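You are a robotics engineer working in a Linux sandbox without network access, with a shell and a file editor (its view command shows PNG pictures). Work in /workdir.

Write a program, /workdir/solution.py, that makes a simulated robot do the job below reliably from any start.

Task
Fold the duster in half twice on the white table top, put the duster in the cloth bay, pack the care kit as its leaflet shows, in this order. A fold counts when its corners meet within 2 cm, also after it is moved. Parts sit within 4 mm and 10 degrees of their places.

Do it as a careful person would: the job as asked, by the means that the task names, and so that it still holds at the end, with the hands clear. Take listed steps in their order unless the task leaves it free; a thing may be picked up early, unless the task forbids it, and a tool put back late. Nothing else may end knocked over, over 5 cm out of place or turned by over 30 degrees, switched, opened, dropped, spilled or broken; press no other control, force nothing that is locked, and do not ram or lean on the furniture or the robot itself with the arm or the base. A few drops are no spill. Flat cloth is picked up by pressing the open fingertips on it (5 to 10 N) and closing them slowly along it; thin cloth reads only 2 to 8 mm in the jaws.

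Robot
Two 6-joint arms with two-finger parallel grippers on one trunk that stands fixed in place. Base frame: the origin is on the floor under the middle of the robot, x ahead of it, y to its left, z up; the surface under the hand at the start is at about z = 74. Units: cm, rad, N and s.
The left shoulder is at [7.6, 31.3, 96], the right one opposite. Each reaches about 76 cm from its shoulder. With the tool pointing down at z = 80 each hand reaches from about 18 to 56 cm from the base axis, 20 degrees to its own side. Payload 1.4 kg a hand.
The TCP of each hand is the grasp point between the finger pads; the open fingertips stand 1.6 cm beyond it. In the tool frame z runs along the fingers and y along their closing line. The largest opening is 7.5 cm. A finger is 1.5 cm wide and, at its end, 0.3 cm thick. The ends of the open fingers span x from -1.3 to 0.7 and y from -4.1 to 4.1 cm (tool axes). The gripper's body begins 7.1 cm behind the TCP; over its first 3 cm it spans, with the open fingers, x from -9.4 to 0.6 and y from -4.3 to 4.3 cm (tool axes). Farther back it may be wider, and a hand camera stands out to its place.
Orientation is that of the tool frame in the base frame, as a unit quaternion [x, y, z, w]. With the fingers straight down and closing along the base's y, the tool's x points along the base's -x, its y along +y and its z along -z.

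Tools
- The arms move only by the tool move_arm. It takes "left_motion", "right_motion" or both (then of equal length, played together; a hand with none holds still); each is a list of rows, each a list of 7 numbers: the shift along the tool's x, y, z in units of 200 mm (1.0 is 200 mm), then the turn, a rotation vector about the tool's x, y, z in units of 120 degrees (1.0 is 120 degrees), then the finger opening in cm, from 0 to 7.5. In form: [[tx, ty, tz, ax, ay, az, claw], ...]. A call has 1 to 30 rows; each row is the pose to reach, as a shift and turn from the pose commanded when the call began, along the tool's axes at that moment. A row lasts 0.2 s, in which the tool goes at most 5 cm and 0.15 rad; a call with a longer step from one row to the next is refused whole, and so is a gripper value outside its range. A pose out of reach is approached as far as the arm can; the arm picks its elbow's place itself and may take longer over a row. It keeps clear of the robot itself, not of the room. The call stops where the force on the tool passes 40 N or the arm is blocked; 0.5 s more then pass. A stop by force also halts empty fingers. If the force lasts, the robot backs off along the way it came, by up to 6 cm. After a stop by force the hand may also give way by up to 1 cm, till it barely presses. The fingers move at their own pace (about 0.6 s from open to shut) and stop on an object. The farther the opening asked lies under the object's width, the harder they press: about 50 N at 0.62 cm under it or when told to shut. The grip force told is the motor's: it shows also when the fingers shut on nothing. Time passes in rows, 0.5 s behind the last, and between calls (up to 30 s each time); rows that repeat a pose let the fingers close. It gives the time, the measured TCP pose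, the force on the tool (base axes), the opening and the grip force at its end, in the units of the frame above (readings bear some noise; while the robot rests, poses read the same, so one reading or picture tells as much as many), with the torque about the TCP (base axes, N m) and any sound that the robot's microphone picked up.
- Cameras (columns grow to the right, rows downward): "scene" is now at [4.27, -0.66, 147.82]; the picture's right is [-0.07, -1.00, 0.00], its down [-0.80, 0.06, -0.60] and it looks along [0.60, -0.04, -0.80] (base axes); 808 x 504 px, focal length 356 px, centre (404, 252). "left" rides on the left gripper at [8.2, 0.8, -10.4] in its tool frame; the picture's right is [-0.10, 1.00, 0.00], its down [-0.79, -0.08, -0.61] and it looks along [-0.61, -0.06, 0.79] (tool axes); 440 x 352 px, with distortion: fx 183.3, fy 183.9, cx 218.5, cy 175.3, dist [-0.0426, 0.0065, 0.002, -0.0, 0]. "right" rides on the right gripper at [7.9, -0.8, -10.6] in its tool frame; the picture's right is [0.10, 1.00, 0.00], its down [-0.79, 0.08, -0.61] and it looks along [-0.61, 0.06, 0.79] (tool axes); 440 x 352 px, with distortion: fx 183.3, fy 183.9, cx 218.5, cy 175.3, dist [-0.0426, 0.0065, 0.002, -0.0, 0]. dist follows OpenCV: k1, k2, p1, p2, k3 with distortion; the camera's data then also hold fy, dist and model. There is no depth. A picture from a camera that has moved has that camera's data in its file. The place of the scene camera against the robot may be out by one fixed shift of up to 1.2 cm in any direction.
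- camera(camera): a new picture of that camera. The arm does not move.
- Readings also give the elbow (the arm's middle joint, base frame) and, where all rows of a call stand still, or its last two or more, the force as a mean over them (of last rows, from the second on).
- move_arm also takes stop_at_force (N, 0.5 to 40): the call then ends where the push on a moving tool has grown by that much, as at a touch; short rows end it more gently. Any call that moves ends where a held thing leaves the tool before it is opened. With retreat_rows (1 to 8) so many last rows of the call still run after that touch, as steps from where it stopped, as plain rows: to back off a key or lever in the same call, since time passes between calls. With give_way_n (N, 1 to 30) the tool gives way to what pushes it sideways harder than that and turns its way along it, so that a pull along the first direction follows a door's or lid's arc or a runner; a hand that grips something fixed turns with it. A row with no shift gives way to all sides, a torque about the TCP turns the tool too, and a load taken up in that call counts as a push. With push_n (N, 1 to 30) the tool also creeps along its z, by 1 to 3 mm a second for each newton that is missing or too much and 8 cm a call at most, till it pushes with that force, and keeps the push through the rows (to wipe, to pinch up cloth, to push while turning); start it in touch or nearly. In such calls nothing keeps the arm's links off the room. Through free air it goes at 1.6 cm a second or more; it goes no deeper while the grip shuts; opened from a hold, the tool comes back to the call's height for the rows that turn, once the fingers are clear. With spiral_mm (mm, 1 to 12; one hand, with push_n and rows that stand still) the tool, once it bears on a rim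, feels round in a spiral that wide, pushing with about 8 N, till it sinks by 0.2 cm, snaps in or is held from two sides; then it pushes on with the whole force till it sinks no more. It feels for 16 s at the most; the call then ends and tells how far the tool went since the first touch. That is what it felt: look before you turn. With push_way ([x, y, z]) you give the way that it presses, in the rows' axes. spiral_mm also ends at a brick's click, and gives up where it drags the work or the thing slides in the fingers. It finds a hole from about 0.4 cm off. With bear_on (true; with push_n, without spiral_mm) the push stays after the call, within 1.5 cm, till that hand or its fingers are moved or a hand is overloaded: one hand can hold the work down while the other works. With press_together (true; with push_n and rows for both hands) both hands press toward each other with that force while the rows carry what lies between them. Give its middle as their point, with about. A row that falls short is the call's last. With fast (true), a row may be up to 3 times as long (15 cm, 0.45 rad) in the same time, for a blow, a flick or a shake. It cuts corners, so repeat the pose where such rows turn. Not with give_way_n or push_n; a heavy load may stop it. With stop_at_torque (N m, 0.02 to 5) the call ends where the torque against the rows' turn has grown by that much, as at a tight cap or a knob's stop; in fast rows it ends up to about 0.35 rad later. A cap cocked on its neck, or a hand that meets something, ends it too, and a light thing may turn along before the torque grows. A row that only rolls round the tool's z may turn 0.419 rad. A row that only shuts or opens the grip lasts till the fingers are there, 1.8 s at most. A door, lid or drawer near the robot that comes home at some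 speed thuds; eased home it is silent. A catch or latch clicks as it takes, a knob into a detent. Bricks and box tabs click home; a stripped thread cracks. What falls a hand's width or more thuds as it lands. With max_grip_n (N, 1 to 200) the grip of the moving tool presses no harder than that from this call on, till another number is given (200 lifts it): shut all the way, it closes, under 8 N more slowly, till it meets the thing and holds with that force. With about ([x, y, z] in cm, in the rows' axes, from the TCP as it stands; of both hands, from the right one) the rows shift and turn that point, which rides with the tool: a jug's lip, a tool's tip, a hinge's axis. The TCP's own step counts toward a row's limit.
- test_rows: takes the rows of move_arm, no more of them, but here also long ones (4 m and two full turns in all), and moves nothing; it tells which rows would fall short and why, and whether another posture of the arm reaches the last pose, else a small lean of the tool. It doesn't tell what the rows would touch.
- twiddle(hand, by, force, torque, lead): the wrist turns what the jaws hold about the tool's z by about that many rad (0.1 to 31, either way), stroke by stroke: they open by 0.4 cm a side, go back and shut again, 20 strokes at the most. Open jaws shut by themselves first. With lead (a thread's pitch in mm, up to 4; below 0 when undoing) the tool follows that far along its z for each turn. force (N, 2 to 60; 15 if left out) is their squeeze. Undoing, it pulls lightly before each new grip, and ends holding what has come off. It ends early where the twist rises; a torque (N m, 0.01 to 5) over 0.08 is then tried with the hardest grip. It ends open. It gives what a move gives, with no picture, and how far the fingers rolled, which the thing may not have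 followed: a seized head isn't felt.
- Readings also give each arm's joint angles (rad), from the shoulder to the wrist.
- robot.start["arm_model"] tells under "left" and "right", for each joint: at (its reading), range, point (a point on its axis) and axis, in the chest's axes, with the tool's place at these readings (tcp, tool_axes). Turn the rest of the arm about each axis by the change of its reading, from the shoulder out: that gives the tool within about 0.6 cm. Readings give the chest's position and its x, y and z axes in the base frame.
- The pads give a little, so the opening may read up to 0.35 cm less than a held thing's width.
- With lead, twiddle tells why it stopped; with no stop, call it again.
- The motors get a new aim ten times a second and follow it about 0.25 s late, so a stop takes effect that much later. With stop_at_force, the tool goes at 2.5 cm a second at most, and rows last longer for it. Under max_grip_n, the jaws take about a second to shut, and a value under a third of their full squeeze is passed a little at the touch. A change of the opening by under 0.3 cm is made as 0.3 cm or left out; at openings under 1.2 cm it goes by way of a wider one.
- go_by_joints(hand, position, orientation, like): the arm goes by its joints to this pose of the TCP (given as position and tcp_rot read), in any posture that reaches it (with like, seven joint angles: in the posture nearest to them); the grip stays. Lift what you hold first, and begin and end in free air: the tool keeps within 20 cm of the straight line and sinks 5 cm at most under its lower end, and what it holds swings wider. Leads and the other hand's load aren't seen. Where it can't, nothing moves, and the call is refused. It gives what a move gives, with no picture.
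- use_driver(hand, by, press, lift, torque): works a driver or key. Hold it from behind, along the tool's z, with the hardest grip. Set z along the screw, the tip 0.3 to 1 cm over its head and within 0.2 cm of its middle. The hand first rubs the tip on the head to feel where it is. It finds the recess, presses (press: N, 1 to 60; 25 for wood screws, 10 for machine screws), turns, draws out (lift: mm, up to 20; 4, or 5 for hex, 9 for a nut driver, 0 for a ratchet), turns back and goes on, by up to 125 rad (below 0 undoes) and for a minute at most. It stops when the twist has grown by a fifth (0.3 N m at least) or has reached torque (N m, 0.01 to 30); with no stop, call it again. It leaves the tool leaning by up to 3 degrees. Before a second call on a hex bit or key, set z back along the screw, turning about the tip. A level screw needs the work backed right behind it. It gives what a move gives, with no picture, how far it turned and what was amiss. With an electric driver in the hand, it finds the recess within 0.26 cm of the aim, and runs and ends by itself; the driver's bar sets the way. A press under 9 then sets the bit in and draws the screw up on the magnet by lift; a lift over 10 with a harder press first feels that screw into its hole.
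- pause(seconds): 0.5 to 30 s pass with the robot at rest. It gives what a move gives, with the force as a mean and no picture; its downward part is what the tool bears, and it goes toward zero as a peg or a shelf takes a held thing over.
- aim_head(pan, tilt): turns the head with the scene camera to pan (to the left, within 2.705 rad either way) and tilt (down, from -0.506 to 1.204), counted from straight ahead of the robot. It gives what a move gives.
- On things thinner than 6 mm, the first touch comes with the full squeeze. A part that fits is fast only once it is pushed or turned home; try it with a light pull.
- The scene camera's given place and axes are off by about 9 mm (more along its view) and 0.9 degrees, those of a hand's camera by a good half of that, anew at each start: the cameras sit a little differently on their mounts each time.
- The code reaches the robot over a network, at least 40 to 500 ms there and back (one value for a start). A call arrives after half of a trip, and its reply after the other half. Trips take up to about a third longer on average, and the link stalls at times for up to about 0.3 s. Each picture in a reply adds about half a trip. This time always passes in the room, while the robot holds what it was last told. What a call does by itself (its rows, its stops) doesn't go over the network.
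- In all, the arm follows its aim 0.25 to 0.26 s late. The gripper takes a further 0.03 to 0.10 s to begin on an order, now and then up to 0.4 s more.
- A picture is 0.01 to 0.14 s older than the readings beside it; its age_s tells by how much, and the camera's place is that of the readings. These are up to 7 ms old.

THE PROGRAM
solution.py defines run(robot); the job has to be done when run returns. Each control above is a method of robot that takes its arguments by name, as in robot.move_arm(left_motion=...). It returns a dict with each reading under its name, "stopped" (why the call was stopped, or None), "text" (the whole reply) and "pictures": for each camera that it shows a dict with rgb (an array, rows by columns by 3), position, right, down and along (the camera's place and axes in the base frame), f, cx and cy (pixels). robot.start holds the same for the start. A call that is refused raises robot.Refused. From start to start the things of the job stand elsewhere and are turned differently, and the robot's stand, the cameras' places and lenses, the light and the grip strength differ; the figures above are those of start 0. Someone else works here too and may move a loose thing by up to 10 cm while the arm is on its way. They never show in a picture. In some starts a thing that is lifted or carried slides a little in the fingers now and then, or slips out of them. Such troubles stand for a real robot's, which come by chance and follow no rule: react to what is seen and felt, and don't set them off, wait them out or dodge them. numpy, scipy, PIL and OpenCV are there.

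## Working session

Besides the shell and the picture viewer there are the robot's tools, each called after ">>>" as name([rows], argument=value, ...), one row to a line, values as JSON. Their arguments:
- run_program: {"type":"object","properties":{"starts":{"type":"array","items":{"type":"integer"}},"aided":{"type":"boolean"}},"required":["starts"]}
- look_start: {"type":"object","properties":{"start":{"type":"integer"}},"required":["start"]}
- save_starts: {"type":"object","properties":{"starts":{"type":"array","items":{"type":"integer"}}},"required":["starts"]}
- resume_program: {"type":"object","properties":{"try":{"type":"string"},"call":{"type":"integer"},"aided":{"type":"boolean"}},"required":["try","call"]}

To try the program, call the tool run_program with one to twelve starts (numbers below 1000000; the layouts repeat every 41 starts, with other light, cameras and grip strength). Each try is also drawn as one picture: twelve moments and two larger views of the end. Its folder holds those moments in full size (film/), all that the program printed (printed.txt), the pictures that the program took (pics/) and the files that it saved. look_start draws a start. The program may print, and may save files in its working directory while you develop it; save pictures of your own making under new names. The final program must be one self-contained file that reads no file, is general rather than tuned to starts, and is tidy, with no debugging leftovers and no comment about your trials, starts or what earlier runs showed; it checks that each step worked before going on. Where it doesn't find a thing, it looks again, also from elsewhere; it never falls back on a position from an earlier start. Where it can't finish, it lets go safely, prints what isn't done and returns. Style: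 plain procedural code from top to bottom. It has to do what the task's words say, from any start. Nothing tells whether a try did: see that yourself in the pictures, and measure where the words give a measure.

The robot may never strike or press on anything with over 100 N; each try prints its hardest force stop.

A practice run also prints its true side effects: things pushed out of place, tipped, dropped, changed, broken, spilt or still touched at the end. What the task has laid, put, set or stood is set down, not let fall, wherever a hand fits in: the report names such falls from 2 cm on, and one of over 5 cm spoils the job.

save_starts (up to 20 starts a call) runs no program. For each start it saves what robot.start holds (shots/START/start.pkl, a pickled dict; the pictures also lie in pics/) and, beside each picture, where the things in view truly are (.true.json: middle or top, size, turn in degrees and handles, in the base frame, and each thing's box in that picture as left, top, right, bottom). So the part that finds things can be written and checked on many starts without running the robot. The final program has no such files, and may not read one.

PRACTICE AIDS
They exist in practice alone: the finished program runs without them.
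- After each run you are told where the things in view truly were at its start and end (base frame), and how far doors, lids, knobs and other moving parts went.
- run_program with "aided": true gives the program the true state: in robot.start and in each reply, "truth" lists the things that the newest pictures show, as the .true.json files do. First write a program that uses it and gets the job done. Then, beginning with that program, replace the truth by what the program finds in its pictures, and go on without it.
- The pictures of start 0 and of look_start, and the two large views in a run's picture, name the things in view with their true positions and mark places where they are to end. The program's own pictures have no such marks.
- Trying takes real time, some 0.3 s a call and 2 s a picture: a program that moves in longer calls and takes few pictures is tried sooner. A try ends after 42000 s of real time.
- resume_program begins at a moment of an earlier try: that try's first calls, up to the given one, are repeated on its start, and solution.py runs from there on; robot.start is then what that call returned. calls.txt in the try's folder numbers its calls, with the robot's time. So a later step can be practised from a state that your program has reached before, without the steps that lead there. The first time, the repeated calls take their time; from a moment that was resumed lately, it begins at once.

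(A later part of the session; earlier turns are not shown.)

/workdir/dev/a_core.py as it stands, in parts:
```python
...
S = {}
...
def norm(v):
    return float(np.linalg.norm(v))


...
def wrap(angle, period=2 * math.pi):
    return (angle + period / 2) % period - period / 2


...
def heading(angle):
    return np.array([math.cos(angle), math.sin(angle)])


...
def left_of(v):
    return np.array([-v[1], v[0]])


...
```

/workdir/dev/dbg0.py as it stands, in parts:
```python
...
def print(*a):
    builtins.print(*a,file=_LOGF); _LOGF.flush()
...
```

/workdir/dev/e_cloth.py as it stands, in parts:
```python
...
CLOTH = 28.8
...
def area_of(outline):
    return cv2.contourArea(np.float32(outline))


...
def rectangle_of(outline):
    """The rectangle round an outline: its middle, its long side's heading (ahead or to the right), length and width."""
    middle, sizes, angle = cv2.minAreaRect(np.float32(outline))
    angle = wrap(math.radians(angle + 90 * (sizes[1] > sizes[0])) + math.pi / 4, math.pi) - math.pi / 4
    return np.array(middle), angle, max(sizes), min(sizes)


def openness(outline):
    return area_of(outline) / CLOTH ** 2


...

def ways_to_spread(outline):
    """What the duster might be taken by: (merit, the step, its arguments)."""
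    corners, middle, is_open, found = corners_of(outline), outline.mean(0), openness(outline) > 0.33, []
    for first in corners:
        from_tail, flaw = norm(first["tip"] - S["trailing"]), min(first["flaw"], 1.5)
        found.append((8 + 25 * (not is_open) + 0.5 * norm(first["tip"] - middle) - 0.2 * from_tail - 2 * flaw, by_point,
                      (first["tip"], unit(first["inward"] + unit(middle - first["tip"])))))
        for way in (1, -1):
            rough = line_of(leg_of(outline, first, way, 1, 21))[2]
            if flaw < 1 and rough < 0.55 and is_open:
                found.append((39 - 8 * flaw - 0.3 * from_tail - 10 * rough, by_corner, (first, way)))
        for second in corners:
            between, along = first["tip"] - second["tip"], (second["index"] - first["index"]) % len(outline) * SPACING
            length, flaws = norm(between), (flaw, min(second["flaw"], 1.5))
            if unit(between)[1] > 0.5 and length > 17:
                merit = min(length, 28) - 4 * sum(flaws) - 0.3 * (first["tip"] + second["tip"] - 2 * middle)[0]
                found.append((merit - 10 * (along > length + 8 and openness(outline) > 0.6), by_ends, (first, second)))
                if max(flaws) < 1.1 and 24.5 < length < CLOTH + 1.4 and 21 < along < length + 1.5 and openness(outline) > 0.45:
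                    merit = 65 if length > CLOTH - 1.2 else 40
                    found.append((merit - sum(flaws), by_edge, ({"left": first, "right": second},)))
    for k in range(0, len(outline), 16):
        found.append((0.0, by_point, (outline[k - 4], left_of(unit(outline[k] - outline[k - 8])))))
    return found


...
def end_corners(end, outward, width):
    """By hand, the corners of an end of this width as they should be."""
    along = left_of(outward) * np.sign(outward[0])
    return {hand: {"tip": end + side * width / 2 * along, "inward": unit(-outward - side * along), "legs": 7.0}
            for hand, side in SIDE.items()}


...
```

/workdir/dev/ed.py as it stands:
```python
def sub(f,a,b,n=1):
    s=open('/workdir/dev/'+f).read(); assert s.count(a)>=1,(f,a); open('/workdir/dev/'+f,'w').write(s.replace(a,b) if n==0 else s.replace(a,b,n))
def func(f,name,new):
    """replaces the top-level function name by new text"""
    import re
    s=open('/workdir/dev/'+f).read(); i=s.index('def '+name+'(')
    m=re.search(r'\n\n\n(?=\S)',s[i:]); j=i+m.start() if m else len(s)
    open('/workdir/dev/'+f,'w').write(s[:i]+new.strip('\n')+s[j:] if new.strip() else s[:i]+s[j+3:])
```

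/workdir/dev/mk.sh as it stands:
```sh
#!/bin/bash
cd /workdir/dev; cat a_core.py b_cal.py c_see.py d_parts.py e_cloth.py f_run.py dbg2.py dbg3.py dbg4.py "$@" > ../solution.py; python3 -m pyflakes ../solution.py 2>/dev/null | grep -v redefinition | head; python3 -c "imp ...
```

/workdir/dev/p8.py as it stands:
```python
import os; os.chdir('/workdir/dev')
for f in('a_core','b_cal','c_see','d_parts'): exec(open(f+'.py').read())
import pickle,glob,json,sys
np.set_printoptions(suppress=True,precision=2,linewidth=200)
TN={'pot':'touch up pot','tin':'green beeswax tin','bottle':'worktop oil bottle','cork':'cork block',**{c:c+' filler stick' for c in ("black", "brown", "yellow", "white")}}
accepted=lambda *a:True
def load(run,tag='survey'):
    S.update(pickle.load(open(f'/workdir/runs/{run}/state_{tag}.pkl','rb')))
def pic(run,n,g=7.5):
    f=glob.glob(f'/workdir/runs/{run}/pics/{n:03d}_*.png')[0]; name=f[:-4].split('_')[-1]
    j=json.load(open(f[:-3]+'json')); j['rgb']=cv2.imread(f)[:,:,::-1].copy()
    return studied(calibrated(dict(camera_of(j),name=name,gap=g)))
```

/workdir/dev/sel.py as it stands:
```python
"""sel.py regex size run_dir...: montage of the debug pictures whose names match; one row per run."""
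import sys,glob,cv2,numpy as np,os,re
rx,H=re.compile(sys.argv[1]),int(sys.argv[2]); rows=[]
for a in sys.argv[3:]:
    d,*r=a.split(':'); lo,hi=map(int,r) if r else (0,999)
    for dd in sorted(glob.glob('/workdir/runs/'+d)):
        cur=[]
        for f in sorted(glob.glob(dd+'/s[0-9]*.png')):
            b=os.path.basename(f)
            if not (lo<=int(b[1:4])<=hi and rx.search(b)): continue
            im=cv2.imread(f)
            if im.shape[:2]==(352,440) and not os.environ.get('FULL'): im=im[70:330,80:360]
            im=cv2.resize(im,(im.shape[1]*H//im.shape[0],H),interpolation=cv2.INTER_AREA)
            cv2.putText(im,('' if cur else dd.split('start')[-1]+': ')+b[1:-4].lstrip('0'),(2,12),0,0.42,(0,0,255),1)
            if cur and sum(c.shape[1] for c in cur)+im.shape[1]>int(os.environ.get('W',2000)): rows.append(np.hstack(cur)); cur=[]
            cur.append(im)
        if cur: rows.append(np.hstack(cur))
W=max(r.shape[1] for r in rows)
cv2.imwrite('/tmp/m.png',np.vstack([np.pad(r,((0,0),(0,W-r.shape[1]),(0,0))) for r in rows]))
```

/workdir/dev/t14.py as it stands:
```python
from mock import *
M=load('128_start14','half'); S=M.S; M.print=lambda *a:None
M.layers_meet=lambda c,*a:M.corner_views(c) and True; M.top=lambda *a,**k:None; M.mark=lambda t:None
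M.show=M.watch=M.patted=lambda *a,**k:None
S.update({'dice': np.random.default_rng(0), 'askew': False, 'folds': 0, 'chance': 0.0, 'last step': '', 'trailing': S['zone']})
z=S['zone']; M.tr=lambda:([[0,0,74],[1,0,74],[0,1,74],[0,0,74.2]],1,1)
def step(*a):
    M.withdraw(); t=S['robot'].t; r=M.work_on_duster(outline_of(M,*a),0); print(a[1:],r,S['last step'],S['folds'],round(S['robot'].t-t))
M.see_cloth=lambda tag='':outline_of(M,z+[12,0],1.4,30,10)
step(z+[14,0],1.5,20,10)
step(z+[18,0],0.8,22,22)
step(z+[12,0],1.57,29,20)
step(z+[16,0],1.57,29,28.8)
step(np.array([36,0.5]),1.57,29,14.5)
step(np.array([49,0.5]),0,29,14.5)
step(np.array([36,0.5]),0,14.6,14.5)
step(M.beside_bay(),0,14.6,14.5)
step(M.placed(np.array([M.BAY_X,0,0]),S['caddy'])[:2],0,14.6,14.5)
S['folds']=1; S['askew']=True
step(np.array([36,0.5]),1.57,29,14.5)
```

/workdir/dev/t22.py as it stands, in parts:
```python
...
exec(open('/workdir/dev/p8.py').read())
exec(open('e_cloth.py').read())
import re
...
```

View /tmp/m.png

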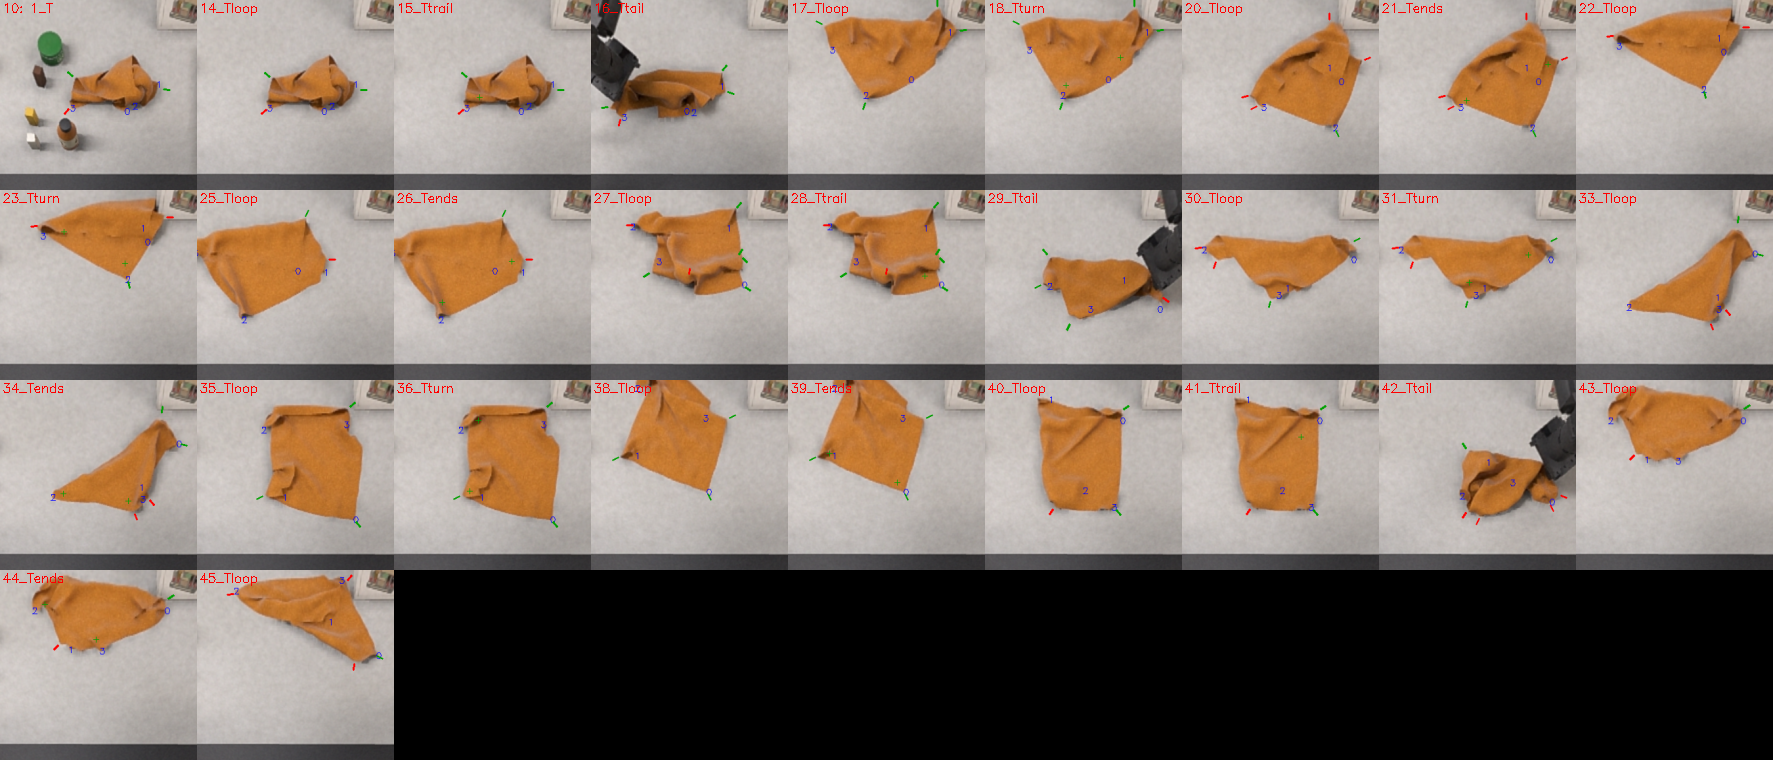

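```bash
cd /workdir/dev && W=1900 python3 sel.py 'T' 190 184_start25; grep -v "bear \|corner " ../runs/184_start10/log.txt | awk '$1>380 && $1<1260' | cut -c1-185 | tail -62
```

```text
 536.4    pinch right [ 48.39 -10.92] open 5.2 down [ 0.1  -0.05  0.27] got [0.62 0.34 0.24] gap 0.2 (0, [-4.8, 0.8, 0.5])
 558.9 top 20 loop ([[42.1, -16.8, 74.7], [45.7, -13.8, 75.2], [30.5, -15.3, 74.1], [35.7, 2.8, 74.1]], 0.49, 78.5) area 432 [4.7, 15.3, 18.8, 20.6, 11.7, 19.4]
 558.9 top 21 ends ([[42.1, -16.8, 74.7], [45.7, -13.8, 75.2], [30.5, -15.3, 74.1], [35.7, 2.8, 74.1]], 0.49, 78.5) area 432 [4.7, 15.3, 18.8, 20.6, 11.7, 19.4]
 558.9 ENDS
 594.7    pinch left [37.66  1.21] open 5.2 down [-0.28  0.22 -0.25] got [ 0.88 -0.24 -0.18] gap 0.16 (3, [-0.8, 0.7, 0.1])
 594.7    pinch right [ 46.79 -19.35] open 5.2 down [-0.06 -0.07  0.15] got [-0.06 -0.22  0.21] gap 0.24 (0, [-3.9, 1.8, -1.8])
 603.6 taut at 28.5 0.16 0.24
 637.3 top 22 loop ([[49.6, -13.9, 75.7], [53.1, -12.6, 74.8], [40.1, -8.9, 74.1], [51.2, 12.7, 75.6]], 0.41, 78.5) area 354 [3.8, 13.5, 24.3, 26.6, 10.9, 25.4]
 637.3 top 23 turn ([[49.6, -13.9, 75.7], [53.1, -12.6, 74.8], [40.1, -8.9, 74.1], [51.2, 12.7, 75.6]], 0.41, 78.5) area 354 [3.8, 13.5, 24.3, 26.6, 10.9, 25.4]
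 637.3 TURN right -1
 678.7    pinch right [43.78 -8.31] open 5.2 down [-0.06  0.06  0.16] got [0.7  0.58 0.22] gap 0.2 (2, [-0.9, -1.8, -0.5])
 678.7    pinch left [52.49  7.18] open 5.2 down [-0.28  0.13 -0.26] got [ 0.39 -0.25 -0.21] gap 0.24 (3, [-0.7, 3.4, 0.1])
 701.1 top 25 loop ([[42.3, -2.0, 74.1], [42.0, -9.1, 74.1], [30.0, 11.7, 74.1], [46.8, 24.1, 74.1]], 0.61, 76.7) area 531 [7.1, 24.0, 20.9, 26.5, 18.4, 33.5]
 701.1 top 26 ends ([[42.3, -2.0, 74.1], [42.0, -9.1, 74.1], [30.0, 11.7, 74.1], [46.8, 24.1, 74.1]], 0.61, 76.7) area 531 [7.1, 24.0, 20.9, 26.5, 18.4, 33.5]
 701.1 ENDS
 734.1    pinch left [34.57 11.29] open 5.2 down [-0.06  0.16 -0.17] got [ 0.5 -0.4 -0.2] gap 0.2 (2, [-4.9, 2.4, 0.2])
 734.1    pinch right [44.95 -6.46] open 5.2 down [-0.   -0.05  0.18] got [-0.08  0.02  0.21] gap 0.2 (1, [-1.4, -1.2, -1.3])
 740.5 taut at 20.3 0.2 0.2
 759.5 top 27 loop ([[38.8, -15.4, 74.3], [53.2, -11.3, 74.2], [53.5, 13.0, 74.1], [44.6, 6.3, 74.8]], 0.49, 78.7) area 390 [15.0, 24.3, 11.2, 22.5, 32.0, 19.6]
 759.5 top 28 trail ([[38.8, -15.4, 74.3], [53.2, -11.3, 74.2], [53.5, 13.0, 74.1], [44.6, 6.3, 74.8]], 0.49, 78.7) area 390 [15.0, 24.3, 11.2, 22.5, 32.0, 19.6]
 759.5 TRAIL
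 781.0    pinch right [ 41.24 -11.31] open 4.6 down [-0.15 -0.02  0.26] got [ 0.15 -0.16  0.26] gap 0.2 (0, [-3.7, -3.0, 1.4])
 790.5 top 29 tail ([[32.6, -20.9, 77.1], [40.0, -11.7, 76.9], [38.5, 7.2, 74.1], [32.6, -3.1, 74.1]], 0.33, 79.4) area 291 [11.8, 19.2, 11.9, 18.1, 28.9, 11.7]
 820.8    pinch left [40.24  5.97] open 5.2 down [-0.16  0.22 -0.23] got [ 0.24  0.06 -0.24] gap 0.2 (2, [0.7, 2.8, 2.4])
 832.0 taut at 33.1 0.2 0.2
 850.2 top 30 loop ([[45.2, -20.0, 78.1], [37.9, -3.2, 74.0], [47.7, 18.0, 75.0], [36.1, -1.0, 74.1]], 0.41, 78.1) area 331 [18.8, 23.4, 22.3, 21.4, 38.2, 2.8]
 850.2 top 31 turn ([[45.2, -20.0, 78.1], [37.9, -3.2, 74.0], [47.7, 18.0, 75.0], [36.1, -1.0, 74.1]], 0.41, 78.1) area 331 [18.8, 23.4, 22.3, 21.4, 38.2, 2.8]
 850.2 TURN left 1
 878.6    pinch left [38.27  0.37] open 5.2 down [-0.17  0.16 -0.2 ] got [ 0.62 -0.56 -0.18] gap 0.24 (3, [-0.0, -1.6, -0.3])
 878.6    pinch right [ 46.58 -14.38] open 5.2 down [-0.15  0.08  0.24] got [0.01 0.29 0.27] gap 0.24 (0, [-3.1, -3.9, -1.3])
 905.3 top 33 loop ([[46.7, -21.9, 74.1], [35.7, -12.3, 74.1], [33.1, 10.1, 74.1], [32.7, -12.6, 74.1]], 0.38, 78.9) area 295 [14.6, 22.6, 22.7, 16.8, 34.8, 3.0]
 905.3 top 34 ends ([[46.7, -21.9, 74.1], [35.7, -12.3, 74.1], [33.1, 10.1, 74.1], [32.7, -12.6, 74.1]], 0.38, 78.9) area 295 [14.6, 22.6, 22.7, 16.8, 34.8, 3.0]
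 905.3 ENDS
 941.8    pinch left [34.2   7.45] open 5.2 down [-0.21  0.17 -0.29] got [-0.06  0.   -0.31] gap 0.2 (2, [-0.5, 1.3, 1.1])
 941.8    pinch right [32.35 -9.09] open 5.2 down [0.28 0.01 0.16] got [0.53 0.06 0.17] gap 0.16 (3, [-0.9, -3.6, -3.0])
 947.9 taut at 16.8 0.16 0.16
 968.0 top 35 loop ([[27.5, -16.7, 74.1], [33.2, 1.3, 75.1], [50.2, 6.7, 75.2], [51.5, -14.4, 74.1]], 0.66, 77.3) area 575 [18.9, 17.8, 21.2, 24.1, 32.6, 24.1]
 968.0 top 36 turn ([[27.5, -16.7, 74.1], [33.2, 1.3, 75.1], [50.2, 6.7, 75.2], [51.5, -14.4, 74.1]], 0.66, 77.3) area 575 [18.9, 17.8, 21.2, 24.1, 32.6, 24.1]
 968.0 TURN left -1
 998.3    pinch left [34.61  4.28] open 5.2 down [-0.14  0.07 -0.27] got [-0.29 -2.31 -0.22] gap 0.16 (1, [0.8, -0.9, 0.9])
 998.3    pinch right [52.67  2.07] open 5.2 down [-0.05 -0.13  0.24] got [0.31 0.49 0.25] gap 0.24 (2, [-2.6, 1.6, 0.0])
1025.3 top 38 loop ([[34.5, -6.3, 74.1], [43.7, 11.9, 74.8], [60.7, 11.9, 74.1], [53.1, -5.5, 74.0]], 0.61, 77.8) area 515 [20.4, 17.0, 19.0, 18.6, 31.9, 19.8]
1025.3 top 39 ends ([[34.5, -6.3, 74.1], [43.7, 11.9, 74.8], [60.7, 11.9, 74.1], [53.1, -5.5, 74.0]], 0.61, 77.8) area 515 [20.4, 17.0, 19.0, 18.6, 31.9, 19.8]
1025.3 ENDS
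1055.0    PLAY stopped in row 12 (left hand): the held thing left the tool; the commanded pose is now the measured one []
1063.5    pinch left [44.34 12.98] open 5.2 down [ 0.01  0.04 -0.3 ] got [ 1.41 -0.65 -0.21] gap 0.24 (1, [-0.4, -1.3, 2.4])
1063.5    pinch right [37.11 -4.2 ] open 5.2 down [-0.06 -0.07  0.11] got [0.77 0.13 0.16] gap 0.16 (0, [-1.1, -1.4, 0.9])
1070.5 taut at 18.5 0.24 0.16
1089.1 top 40 loop ([[52.4, -11.4, 76.1], [57.8, 6.8, 74.1], [34.8, -1.9, 74.1], [30.6, -9.1, 74.1]], 0.59, 76.6) area 498 [19.1, 24.6, 8.3, 22.0, 20.1, 31.5]
1089.1 top 41 trail ([[52.4, -11.4, 76.1], [57.8, 6.8, 74.1], [34.8, -1.9, 74.1], [30.6, -9.1, 74.1]], 0.59, 76.6) area 498 [19.1, 24.6, 8.3, 22.0, 20.1, 31.5]
1089.1 TRAIL
1116.4    PLAY stopped in row 11 (right hand): the held thing left the tool; the commanded pose is now the measured one []
1121.7    pinch right [48.66 -6.81] open 4.6 down [0.12 0.05 0.28] got [ 0.48 -0.15  0.41] gap 0.16 (0, [7.9, -5.7, -1.4])
1134.5 top 42 tail ([[32.0, -20.4, 74.1], [42.0, -4.2, 74.0], [33.5, 2.5, 77.8], [36.8, -10.4, 74.1]], 0.3, 79.3) area 275 [19.0, 11.5, 13.8, 11.1, 23.2, 8.1]
1163.7    pinch left [33.75 -0.19] open 5.2 down [ 0.01  0.09 -0.2 ] got [ 0.36 -0.29 -0.17] gap 0.44 (2, [-2.7, 3.6, 1.3])
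1173.6 taut at 24.3 0.4 0.16
1197.5 top 43 loop ([[52.4, -18.8, 74.1], [42.6, 5.7, 74.1], [52.5, 14.8, 74.6], [42.3, -2.4, 74.1]], 0.48, 76.7) area 410 [26.4, 13.5, 20.0, 19.3, 33.6, 8.1]
1197.5 top 44 ends ([[52.4, -18.8, 74.1], [42.6, 5.7, 74.1], [52.5, 14.8, 74.6], [42.3, -2.4, 74.1]], 0.48, 76.7) area 410 [26.4, 13.5, 20.0, 19.3, 33.6, 8.1]
1197.5 ENDS
1237.2    pinch left [54.17 12.09] open 5.2 down [-0.12  0.1  -0.25] got [ 1.49 -0.33 -0.23] gap 0.2 (2, [-0.6, 2.6, 2.8])
1237.2    pinch right [45.35 -0.98] open 5.2 down [0.02 0.04 0.23] got [0.82 0.53 0.23] gap 0.24 (3, [-1.0, -0.8, 1.4])
1248.7 taut at 22.8 0.2 0.24
```

View /tmp/m.png

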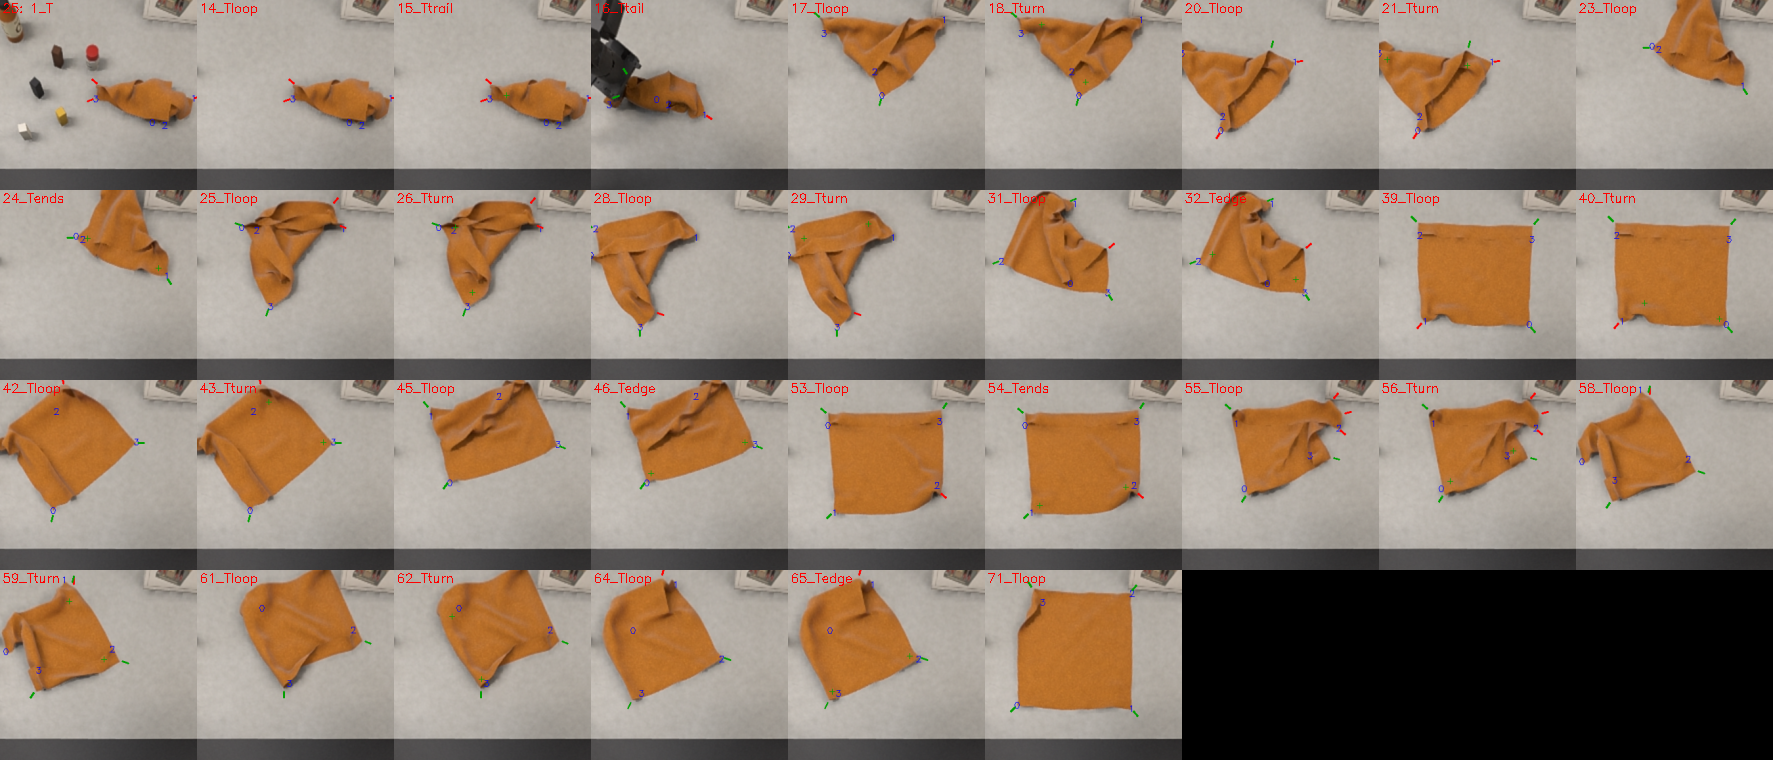

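```bash
cd /workdir/dev && cat > /tmp/e.py <<'E'
from ed import *
f='e_cloth.py'
sub(f,'''def ways_to_spread(outline):''','''def near_corners(outline):
    """The corners that face the robot if the duster lies nearly square, whether they show or not; else None."""
    middle, angle, length, width = rectangle_of(outline)
    ahead = heading(wrap(angle, math.pi / 2))
    across = np.ptp(outline @ left_of(ahead))
    if openness(outline) < 0.7 or area_of(outline) < 0.85 * length * width or abs(across - CLOTH) > 1.5:
        return None
    corners = end_corners(middle + ahead * (((outline - middle) @ ahead).min() + 0.3), -ahead, across - 0.6)
    return {hand: dict(corner, ear=math.sqrt(2) * np.linalg.norm(outline - corner["tip"], axis=1).min())
            for hand, corner in corners.items()}


def ways_to_spread(outline):''')
sub(f,'''    for k in range(0, len(outline), 16):''','''    if near_corners(outline):
        found.append((52, by_edge, (near_corners(outline),)))
    for k in range(0, len(outline), 16):''')
E
PYTHONPATH=. python3 /tmp/e.py; cat > t27.py <<'E'
exec(open('/workdir/dev/p8.py').read()); exec(open('e_cloth.py').read())
for f in sorted(glob.glob('/workdir/runs/'+sys.argv[1]+'/o[0-9]*.pkl')):
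    o,t,g=pickle.load(open(f,'rb'))
    if openness(o)<0.66: continue
    S['trailing']=np.array([25,0.]); w=sorted(ways_to_spread(o),key=lambda w:-w[0]); n=near_corners(o); r=rectangle_of(o)
    print(f[14:],'%.2f %.1f %.1f fill %.2f'%(openness(o),r[2],r[3],area_of(o)/r[2]/r[3]),n and [round(c['ear'],1) for c in n.values()],[(round(a),b.__name__) for a,b,_ in w[:3]])
E
python3 t27.py '184*'
```

```text
184_start0/o019.pkl 0.73 28.4 26.8 fill 0.80 None [(29, 'by_corner'), (28, 'by_corner'), (26, 'by_ends')]
184_start0/o030.pkl 0.89 29.7 25.7 fill 0.97 [np.float64(0.6), np.float64(0.1)] [(64, 'by_edge'), (52, 'by_edge'), (33, 'by_ends')]
184_start0/o084.pkl 0.78 31.2 24.0 fill 0.86 None [(64, 'by_edge'), (64, 'by_edge'), (31, 'by_ends')]
184_start0/o093.pkl 0.66 29.0 24.8 fill 0.77 None [(25, 'by_corner'), (25, 'by_corner'), (24, 'by_corner')]
184_start10/o035.pkl 0.69 27.8 25.1 fill 0.82 None [(30, 'by_corner'), (29, 'by_corner'), (29, 'by_corner')]
184_start12/o038.pkl 0.95 29.3 28.9 fill 0.94 [np.float64(0.6), np.float64(2.8)] [(64, 'by_edge'), (52, 'by_edge'), (32, 'by_ends')]
184_start15/o024.pkl 0.86 28.6 28.2 fill 0.88 [np.float64(3.4), np.float64(1.2)] [(52, 'by_edge'), (28, 'by_corner'), (26, 'by_corner')]
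184_start15/o027.pkl 0.67 28.4 23.3 fill 0.84 None [(64, 'by_edge'), (29, 'by_ends'), (28, 'by_corner')]
184_start15/o033.pkl 1.01 29.8 29.5 fill 0.95 [np.float64(0.9), np.float64(0.5)] [(64, 'by_edge'), (52, 'by_edge'), (33, 'by_ends')]
184_start15/o043.pkl 1.01 30.2 29.4 fill 0.95 [np.float64(0.5), np.float64(4.0)] [(64, 'by_edge'), (52, 'by_edge'), (33, 'by_ends')]
184_start15/o049.pkl 1.03 30.2 29.7 fill 0.96 [np.float64(0.8), np.float64(0.6)] [(64, 'by_edge'), (52, 'by_edge'), (33, 'by_ends')]
184_start15/o051.pkl 0.90 29.6 26.7 fill 0.94 [np.float64(0.7), np.float64(3.5)] [(64, 'by_edge'), (64, 'by_edge'), (52, 'by_edge')]
184_start15/o058.pkl 1.02 29.8 29.5 fill 0.96 [np.float64(0.2), np.float64(0.2)] [(64, 'by_edge'), (52, 'by_edge'), (34, 'by_ends')]
184_start19/o017.pkl 0.71 29.4 28.8 fill 0.70 None [(64, 'by_edge'), (64, 'by_edge'), (33, 'by_corner')]
184_start19/o025.pkl 0.88 29.6 26.0 fill 0.95 [np.float64(1.3), np.float64(0.2)] [(65, 'by_edge'), (52, 'by_edge'), (34, 'by_ends')]
184_start19/o076.pkl 0.69 28.7 26.9 fill 0.74 None [(33, 'by_corner'), (25, 'by_corner'), (24, 'by_corner')]
184_start19/o079.pkl 0.86 29.8 25.5 fill 0.94 [np.float64(1.5), np.float64(1.6)] [(64, 'by_edge'), (52, 'by_edge'), (30, 'by_ends')]
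184_start19/o106.pkl 0.80 29.8 24.9 fill 0.90 [np.float64(0.7), np.float64(0.1)] [(64, 'by_edge'), (52, 'by_edge'), (32, 'by_corner')]
184_start19/o114.pkl 0.86 29.6 25.9 fill 0.93 [np.float64(0.2), np.float64(3.8)] [(64, 'by_edge'), (52, 'by_edge'), (31, 'by_corner')]
184_start2/o042.pkl 1.01 29.8 29.6 fill 0.95 [np.float64(2.5), np.float64(0.1)] [(64, 'by_edge'), (52, 'by_edge'), (32, 'by_ends')]
184_start2/o087.pkl 0.74 28.5 26.2 fill 0.82 None [(38, 'by_edge'), (27, 'by_ends'), (27, 'by_corner')]
184_start2/o095.pkl 0.78 28.3 26.0 fill 0.88 [np.float64(1.1), np.float64(5.2)] [(52, 'by_edge'), (39, 'by_edge'), (30, 'by_corner')]
184_start22/o024.pkl 0.70 27.2 24.7 fill 0.86 None [(39, 'by_edge'), (30, 'by_ends'), (29, 'by_corner')]
184_start22/o032.pkl 1.00 29.8 29.1 fill 0.96 [np.float64(0.6), np.float64(0.3)] [(64, 'by_edge'), (52, 'by_edge'), (33, 'by_ends')]
184_start22/o092.pkl 0.85 29.1 26.0 fill 0.93 [np.float64(1.6), np.float64(2.7)] [(64, 'by_edge'), (52, 'by_edge'), (31, 'by_ends')]
184_start22/o099.pkl 0.88 29.5 26.3 fill 0.94 [np.float64(0.7), np.float64(1.2)] [(64, 'by_edge'), (52, 'by_edge'), (31, 'by_ends')]
184_start22/o109.pkl 1.01 29.8 29.5 fill 0.95 [np.float64(0.9), np.float64(1.6)] [(64, 'by_edge'), (52, 'by_edge'), (33, 'by_ends')]
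184_start25/o039.pkl 0.84 28.8 25.6 fill 0.94 [np.float64(2.5), np.float64(0.7)] [(52, 'by_edge'), (30, 'by_corner'), (28, 'by_corner')]
184_start25/o042.pkl 0.72 27.4 24.6 fill 0.88 [np.float64(1.7), np.float64(0.5)] [(52, 'by_edge'), (39, 'by_edge'), (28, 'by_corner')]
184_start25/o053.pkl 0.81 29.0 25.6 fill 0.91 [np.float64(1.4), np.float64(6.6)] [(52, 'by_edge'), (32, 'by_corner'), (30, 'by_corner')]
184_start25/o061.pkl 0.67 26.0 25.7 fill 0.84 None [(30, 'by_corner'), (25, 'by_corner'), (25, 'by_ends')]
184_start25/o064.pkl 0.70 26.4 25.1 fill 0.87 None [(39, 'by_edge'), (31, 'by_corner'), (28, 'by_corner')]
184_start25/o071.pkl 0.98 30.1 29.1 fill 0.93 [np.float64(1.1), np.float64(0.3)] [(64, 'by_edge'), (52, 'by_edge'), (33, 'by_ends')]
184_start28/o019.pkl 0.68 27.4 27.4 fill 0.75 None [(39, 'by_edge'), (28, 'by_ends'), (27, 'by_corner')]
184_start28/o027.pkl 0.98 29.4 28.9 fill 0.96 [np.float64(0.9), np.float64(1.3)] [(64, 'by_edge'), (52, 'by_edge'), (34, 'by_ends')]
184_start28/o071.pkl 0.75 27.6 26.2 fill 0.85 [np.float64(0.2), np.float64(3.9)] [(52, 'by_edge'), (39, 'by_edge'), (30, 'by_corner')]
184_start28/o079.pkl 0.99 29.5 29.0 fill 0.96 [np.float64(0.5), np.float64(0.4)] [(64, 'by_edge'), (52, 'by_edge'), (34, 'by_ends')]
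184_start4/o021.pkl 0.77 28.9 25.0 fill 0.89 [np.float64(0.9), np.float64(0.3)] [(64, 'by_edge'), (52, 'by_edge'), (30, 'by_ends')]
184_start4/o085.pkl 0.79 28.0 27.0 fill 0.86 [np.float64(0.3), np.float64(2.6)] [(52, 'by_edge'), (39, 'by_edge'), (32, 'by_corner')]
184_start4/o093.pkl 0.86 29.0 26.2 fill 0.94 [np.float64(3.6), np.float64(1.2)] [(64, 'by_edge'), (52, 'by_edge'), (30, 'by_ends')]
184_start6/o018.pkl 0.68 29.0 22.3 fill 0.87 None [(31, 'by_corner'), (30, 'by_corner'), (29, 'by_ends')]
184_start6/o023.pkl 0.70 28.6 26.2 fill 0.77 None [(25, 'by_corner'), (25, 'by_ends'), (24, 'by_corner')]
184_start6/o029.pkl 0.78 28.5 25.3 fill 0.89 [np.float64(0.2), np.float64(2.6)] [(64, 'by_edge'), (52, 'by_edge'), (29, 'by_ends')]
184_start6/o038.pkl 1.01 29.8 29.2 fill 0.96 [np.float64(1.8), np.float64(0.1)] [(64, 'by_edge'), (52, 'by_edge'), (34, 'by_ends')]
184_start6/o083.pkl 0.73 27.6 26.2 fill 0.83 None [(39, 'by_edge'), (30, 'by_corner'), (29, 'by_corner')]
184_start6/o090.pkl 0.98 29.9 29.2 fill 0.93 [np.float64(0.4), np.float64(2.0)] [(64, 'by_edge'), (52, 'by_edge'), (33, 'by_corner')]
184_start8/o031.pkl 0.89 29.2 28.8 fill 0.88 [np.float64(2.4), np.float64(0.1)] [(64, 'by_edge'), (52, 'by_edge'), (33, 'by_ends')]
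184_start8/o041.pkl 1.01 29.5 29.4 fill 0.96 [np.float64(0.2), np.float64(0.5)] [(64, 'by_edge'), (52, 'by_edge'), (34, 'by_ends')]
184_start8/o094.pkl 0.85 29.6 26.2 fill 0.91 [np.float64(1.0), np.float64(3.8)] [(52, 'by_edge'), (39, 'by_edge'), (30, 'by_corner')]
184_start8/o097.pkl 0.69 28.2 23.4 fill 0.87 None [(64, 'by_edge'), (28, 'by_corner'), (27, 'by_ends')]
184_start8/o105.pkl 0.97 29.7 29.0 fill 0.94 [np.float64(0.1), np.float64(3.9)] [(64, 'by_edge'), (52, 'by_edge'), (32, 'by_ends')]
184_start8/o113.pkl 1.01 29.8 29.3 fill 0.96 [np.float64(1.6), np.float64(0.2)] [(64, 'by_edge'), (52, 'by_edge'), (33, 'by_ends')]
```

```bash
cd /workdir/dev; ls -la *.py | head -80; wc -l a_core.py b_cal.py c_see.py d_parts.py e_cloth.py f_run.py l2.py
```

```text
-rw-r--r-- 1 agent agent 15932 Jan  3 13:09 a_core.py
-rw-r--r-- 1 agent agent 15510 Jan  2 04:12 a_core_v7.py
-rw-r--r-- 1 agent agent  8427 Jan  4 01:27 b_cal.py
-rw-r--r-- 1 agent agent   666 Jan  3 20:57 build.py
-rw-r--r-- 1 agent agent 17090 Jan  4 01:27 c_see.py
-rw-r--r-- 1 agent agent  1948 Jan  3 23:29 chk.py
-rw-r--r-- 1 agent agent  1830 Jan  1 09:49 cl0.py
-rw-r--r-- 1 agent agent  7289 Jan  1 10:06 cl1.py
-rw-r--r-- 1 agent agent  5766 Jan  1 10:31 cl2.py
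-rw-r--r-- 1 agent agent  6121 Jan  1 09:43 core0.py
-rw-r--r-- 1 agent agent  9940 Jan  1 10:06 core1.py
-rw-r--r-- 1 agent agent   635 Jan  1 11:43 crop.py
-rw-r--r-- 1 agent agent 35864 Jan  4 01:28 d_parts.py
-rw-r--r-- 1 agent agent 33677 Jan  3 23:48 d_parts_v1.py
-rw-r--r-- 1 agent agent 34211 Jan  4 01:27 d_parts_v18.py
-rw-r--r-- 1 agent agent  1572 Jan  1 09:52 dbg0.py
-rw-r--r-- 1 agent agent  1835 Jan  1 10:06 dbg1.py
-rw-r--r-- 1 agent agent  2353 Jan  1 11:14 dbg2.py
-rw-r--r-- 1 agent agent  4543 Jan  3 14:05 dbg3.py
-rw-r--r-- 1 agent agent  4668 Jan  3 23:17 dbg4.py
-rw-r--r-- 1 agent agent   403 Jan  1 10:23 dz.py
-rw-r--r-- 1 agent agent  1808 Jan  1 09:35 e1.py
-rw-r--r-- 1 agent agent   737 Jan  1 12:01 e10.py
-rw-r--r-- 1 agent agent  1110 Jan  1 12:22 e11.py
-rw-r--r-- 1 agent agent   753 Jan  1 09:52 e2.py
-rw-r--r-- 1 agent agent   400 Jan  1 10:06 e3.py
-rw-r--r-- 1 agent agent   488 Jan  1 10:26 e4.py
-rw-r--r-- 1 agent agent  1550 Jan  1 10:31 e5.py
-rw-r--r-- 1 agent agent  1147 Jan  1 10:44 e6.py
-rw-r--r-- 1 agent agent  1967 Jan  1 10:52 e7.py
-rw-r--r-- 1 agent agent   891 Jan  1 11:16 e8.py
-rw-r--r-- 1 agent agent   967 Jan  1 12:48 e9.py
-rw-r--r-- 1 agent agent 54443 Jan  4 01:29 e_cloth.py
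-rw-r--r-- 1 agent agent 15022 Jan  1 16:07 e_cloth_old.py
-rw-r--r-- 1 agent agent 45107 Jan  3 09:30 e_cloth_v10.py
-rw-r--r-- 1 agent agent 41860 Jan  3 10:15 e_cloth_v11.py
-rw-r--r-- 1 agent agent 42032 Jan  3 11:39 e_cloth_v12.py
-rw-r--r-- 1 agent agent 43604 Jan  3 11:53 e_cloth_v13.py
-rw-r--r-- 1 agent agent 46105 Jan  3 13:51 e_cloth_v14.py
-rw-r--r-- 1 agent agent 45880 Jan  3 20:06 e_cloth_v14b.py
-rw-r--r-- 1 agent agent 47762 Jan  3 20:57 e_cloth_v15.py
-rw-r--r-- 1 agent agent 50833 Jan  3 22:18 e_cloth_v16.py
-rw-r--r-- 1 agent agent 51667 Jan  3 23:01 e_cloth_v17.py
-rw-r--r-- 1 agent agent 52927 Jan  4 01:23 e_cloth_v18b.py
-rw-r--r-- 1 agent agent 26093 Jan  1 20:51 e_cloth_v2.py
-rw-r--r-- 1 agent agent 21894 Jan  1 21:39 e_cloth_v3.py
-rw-r--r-- 1 agent agent 32207 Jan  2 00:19 e_cloth_v4.py
-rw-r--r-- 1 agent agent 38626 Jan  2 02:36 e_cloth_v5.py
-rw-r--r-- 1 agent agent 41064 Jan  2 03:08 e_cloth_v6.py
-rw-r--r-- 1 agent agent 41093 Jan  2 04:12 e_cloth_v7.py
-rw-r--r-- 1 agent agent 41924 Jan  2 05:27 e_cloth_v8.py
-rw-r--r-- 1 agent agent 44356 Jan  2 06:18 e_cloth_v9.py
-rw-r--r-- 1 agent agent   498 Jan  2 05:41 ed.py
-rw-r--r-- 1 agent agent  2101 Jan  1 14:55 f1.py
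-rw-r--r-- 1 agent agent  2053 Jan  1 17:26 f2.py
-rw-r--r-- 1 agent agent  4108 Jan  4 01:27 f_run.py
-rw-r--r-- 1 agent agent  2055 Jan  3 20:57 f_run_v15.py
-rw-r--r-- 1 agent agent  3877 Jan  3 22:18 f_run_v16.py
-rw-r--r-- 1 agent agent   342 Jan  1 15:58 g0.py
-rw-r--r-- 1 agent agent  1327 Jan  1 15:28 g1.py
-rw-r--r-- 1 agent agent   926 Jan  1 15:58 g2.py
-rw-r--r-- 1 agent agent  1044 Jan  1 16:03 g3.py
-rw-r--r-- 1 agent agent   271 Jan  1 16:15 g4.py
-rw-r--r-- 1 agent agent  2882 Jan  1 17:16 g5.py
-rw-r--r-- 1 agent agent  8194 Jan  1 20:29 h0.py
-rw-r--r-- 1 agent agent   535 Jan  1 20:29 h1.py
-rw-r--r-- 1 agent agent   363 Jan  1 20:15 h2.py
-rw-r--r-- 1 agent agent   217 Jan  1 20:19 h3.py
-rw-r--r-- 1 agent agent   152 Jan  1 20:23 h4.py
-rw-r--r-- 1 agent agent  3009 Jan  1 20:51 i0.py
-rw-r--r-- 1 agent agent   800 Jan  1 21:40 j0.py
-rw-r--r-- 1 agent agent    96 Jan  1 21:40 j1.py
-rw-r--r-- 1 agent agent  2787 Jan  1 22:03 j2.py
-rw-r--r-- 1 agent agent   800 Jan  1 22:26 j3.py
-rw-r--r-- 1 agent agent   375 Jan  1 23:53 j4.py
-rw-r--r-- 1 agent agent   848 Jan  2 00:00 j5.py
-rw-r--r-- 1 agent agent  2237 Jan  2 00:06 j6.py
-rw-r--r-- 1 agent agent  1686 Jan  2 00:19 j7.py
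-rw-r--r-- 1 agent agent    81 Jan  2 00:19 j8.py
-rw-r--r-- 1 agent agent  2669 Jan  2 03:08 j9.py
   406 a_core.py
   155 b_cal.py
   304 c_see.py
   708 d_parts.py
  1008 e_cloth.py
   112 f_run.py
    25 l2.py
  2718 total
```

```bash
cd /workdir/dev; ./mk.sh l2.py; time python3 t14.py 2>&1 | tail -30
```

```text
(1.5, 20, 10) False by_point 0 57
(0.8, 22, 22) False by_corner 0 28
(1.57, 29, 20) False by_edge 0 45
(1.57, 29, 28.8) False by_edge 1 56
(1.57, 29, 14.5) False by_edge 1 17
(0, 29, 14.5) False by_edge 2 49
(0, 14.6, 14.5) False by_edge 2 26
(0, 14.6, 14.5) False by_edge 3 25
(0, 14.6, 14.5) True by_edge 3 3
(1.57, 29, 14.5) False by_edge 0 44
real	0m2.945s
user	0m2.991s
sys	0m0.130s
```

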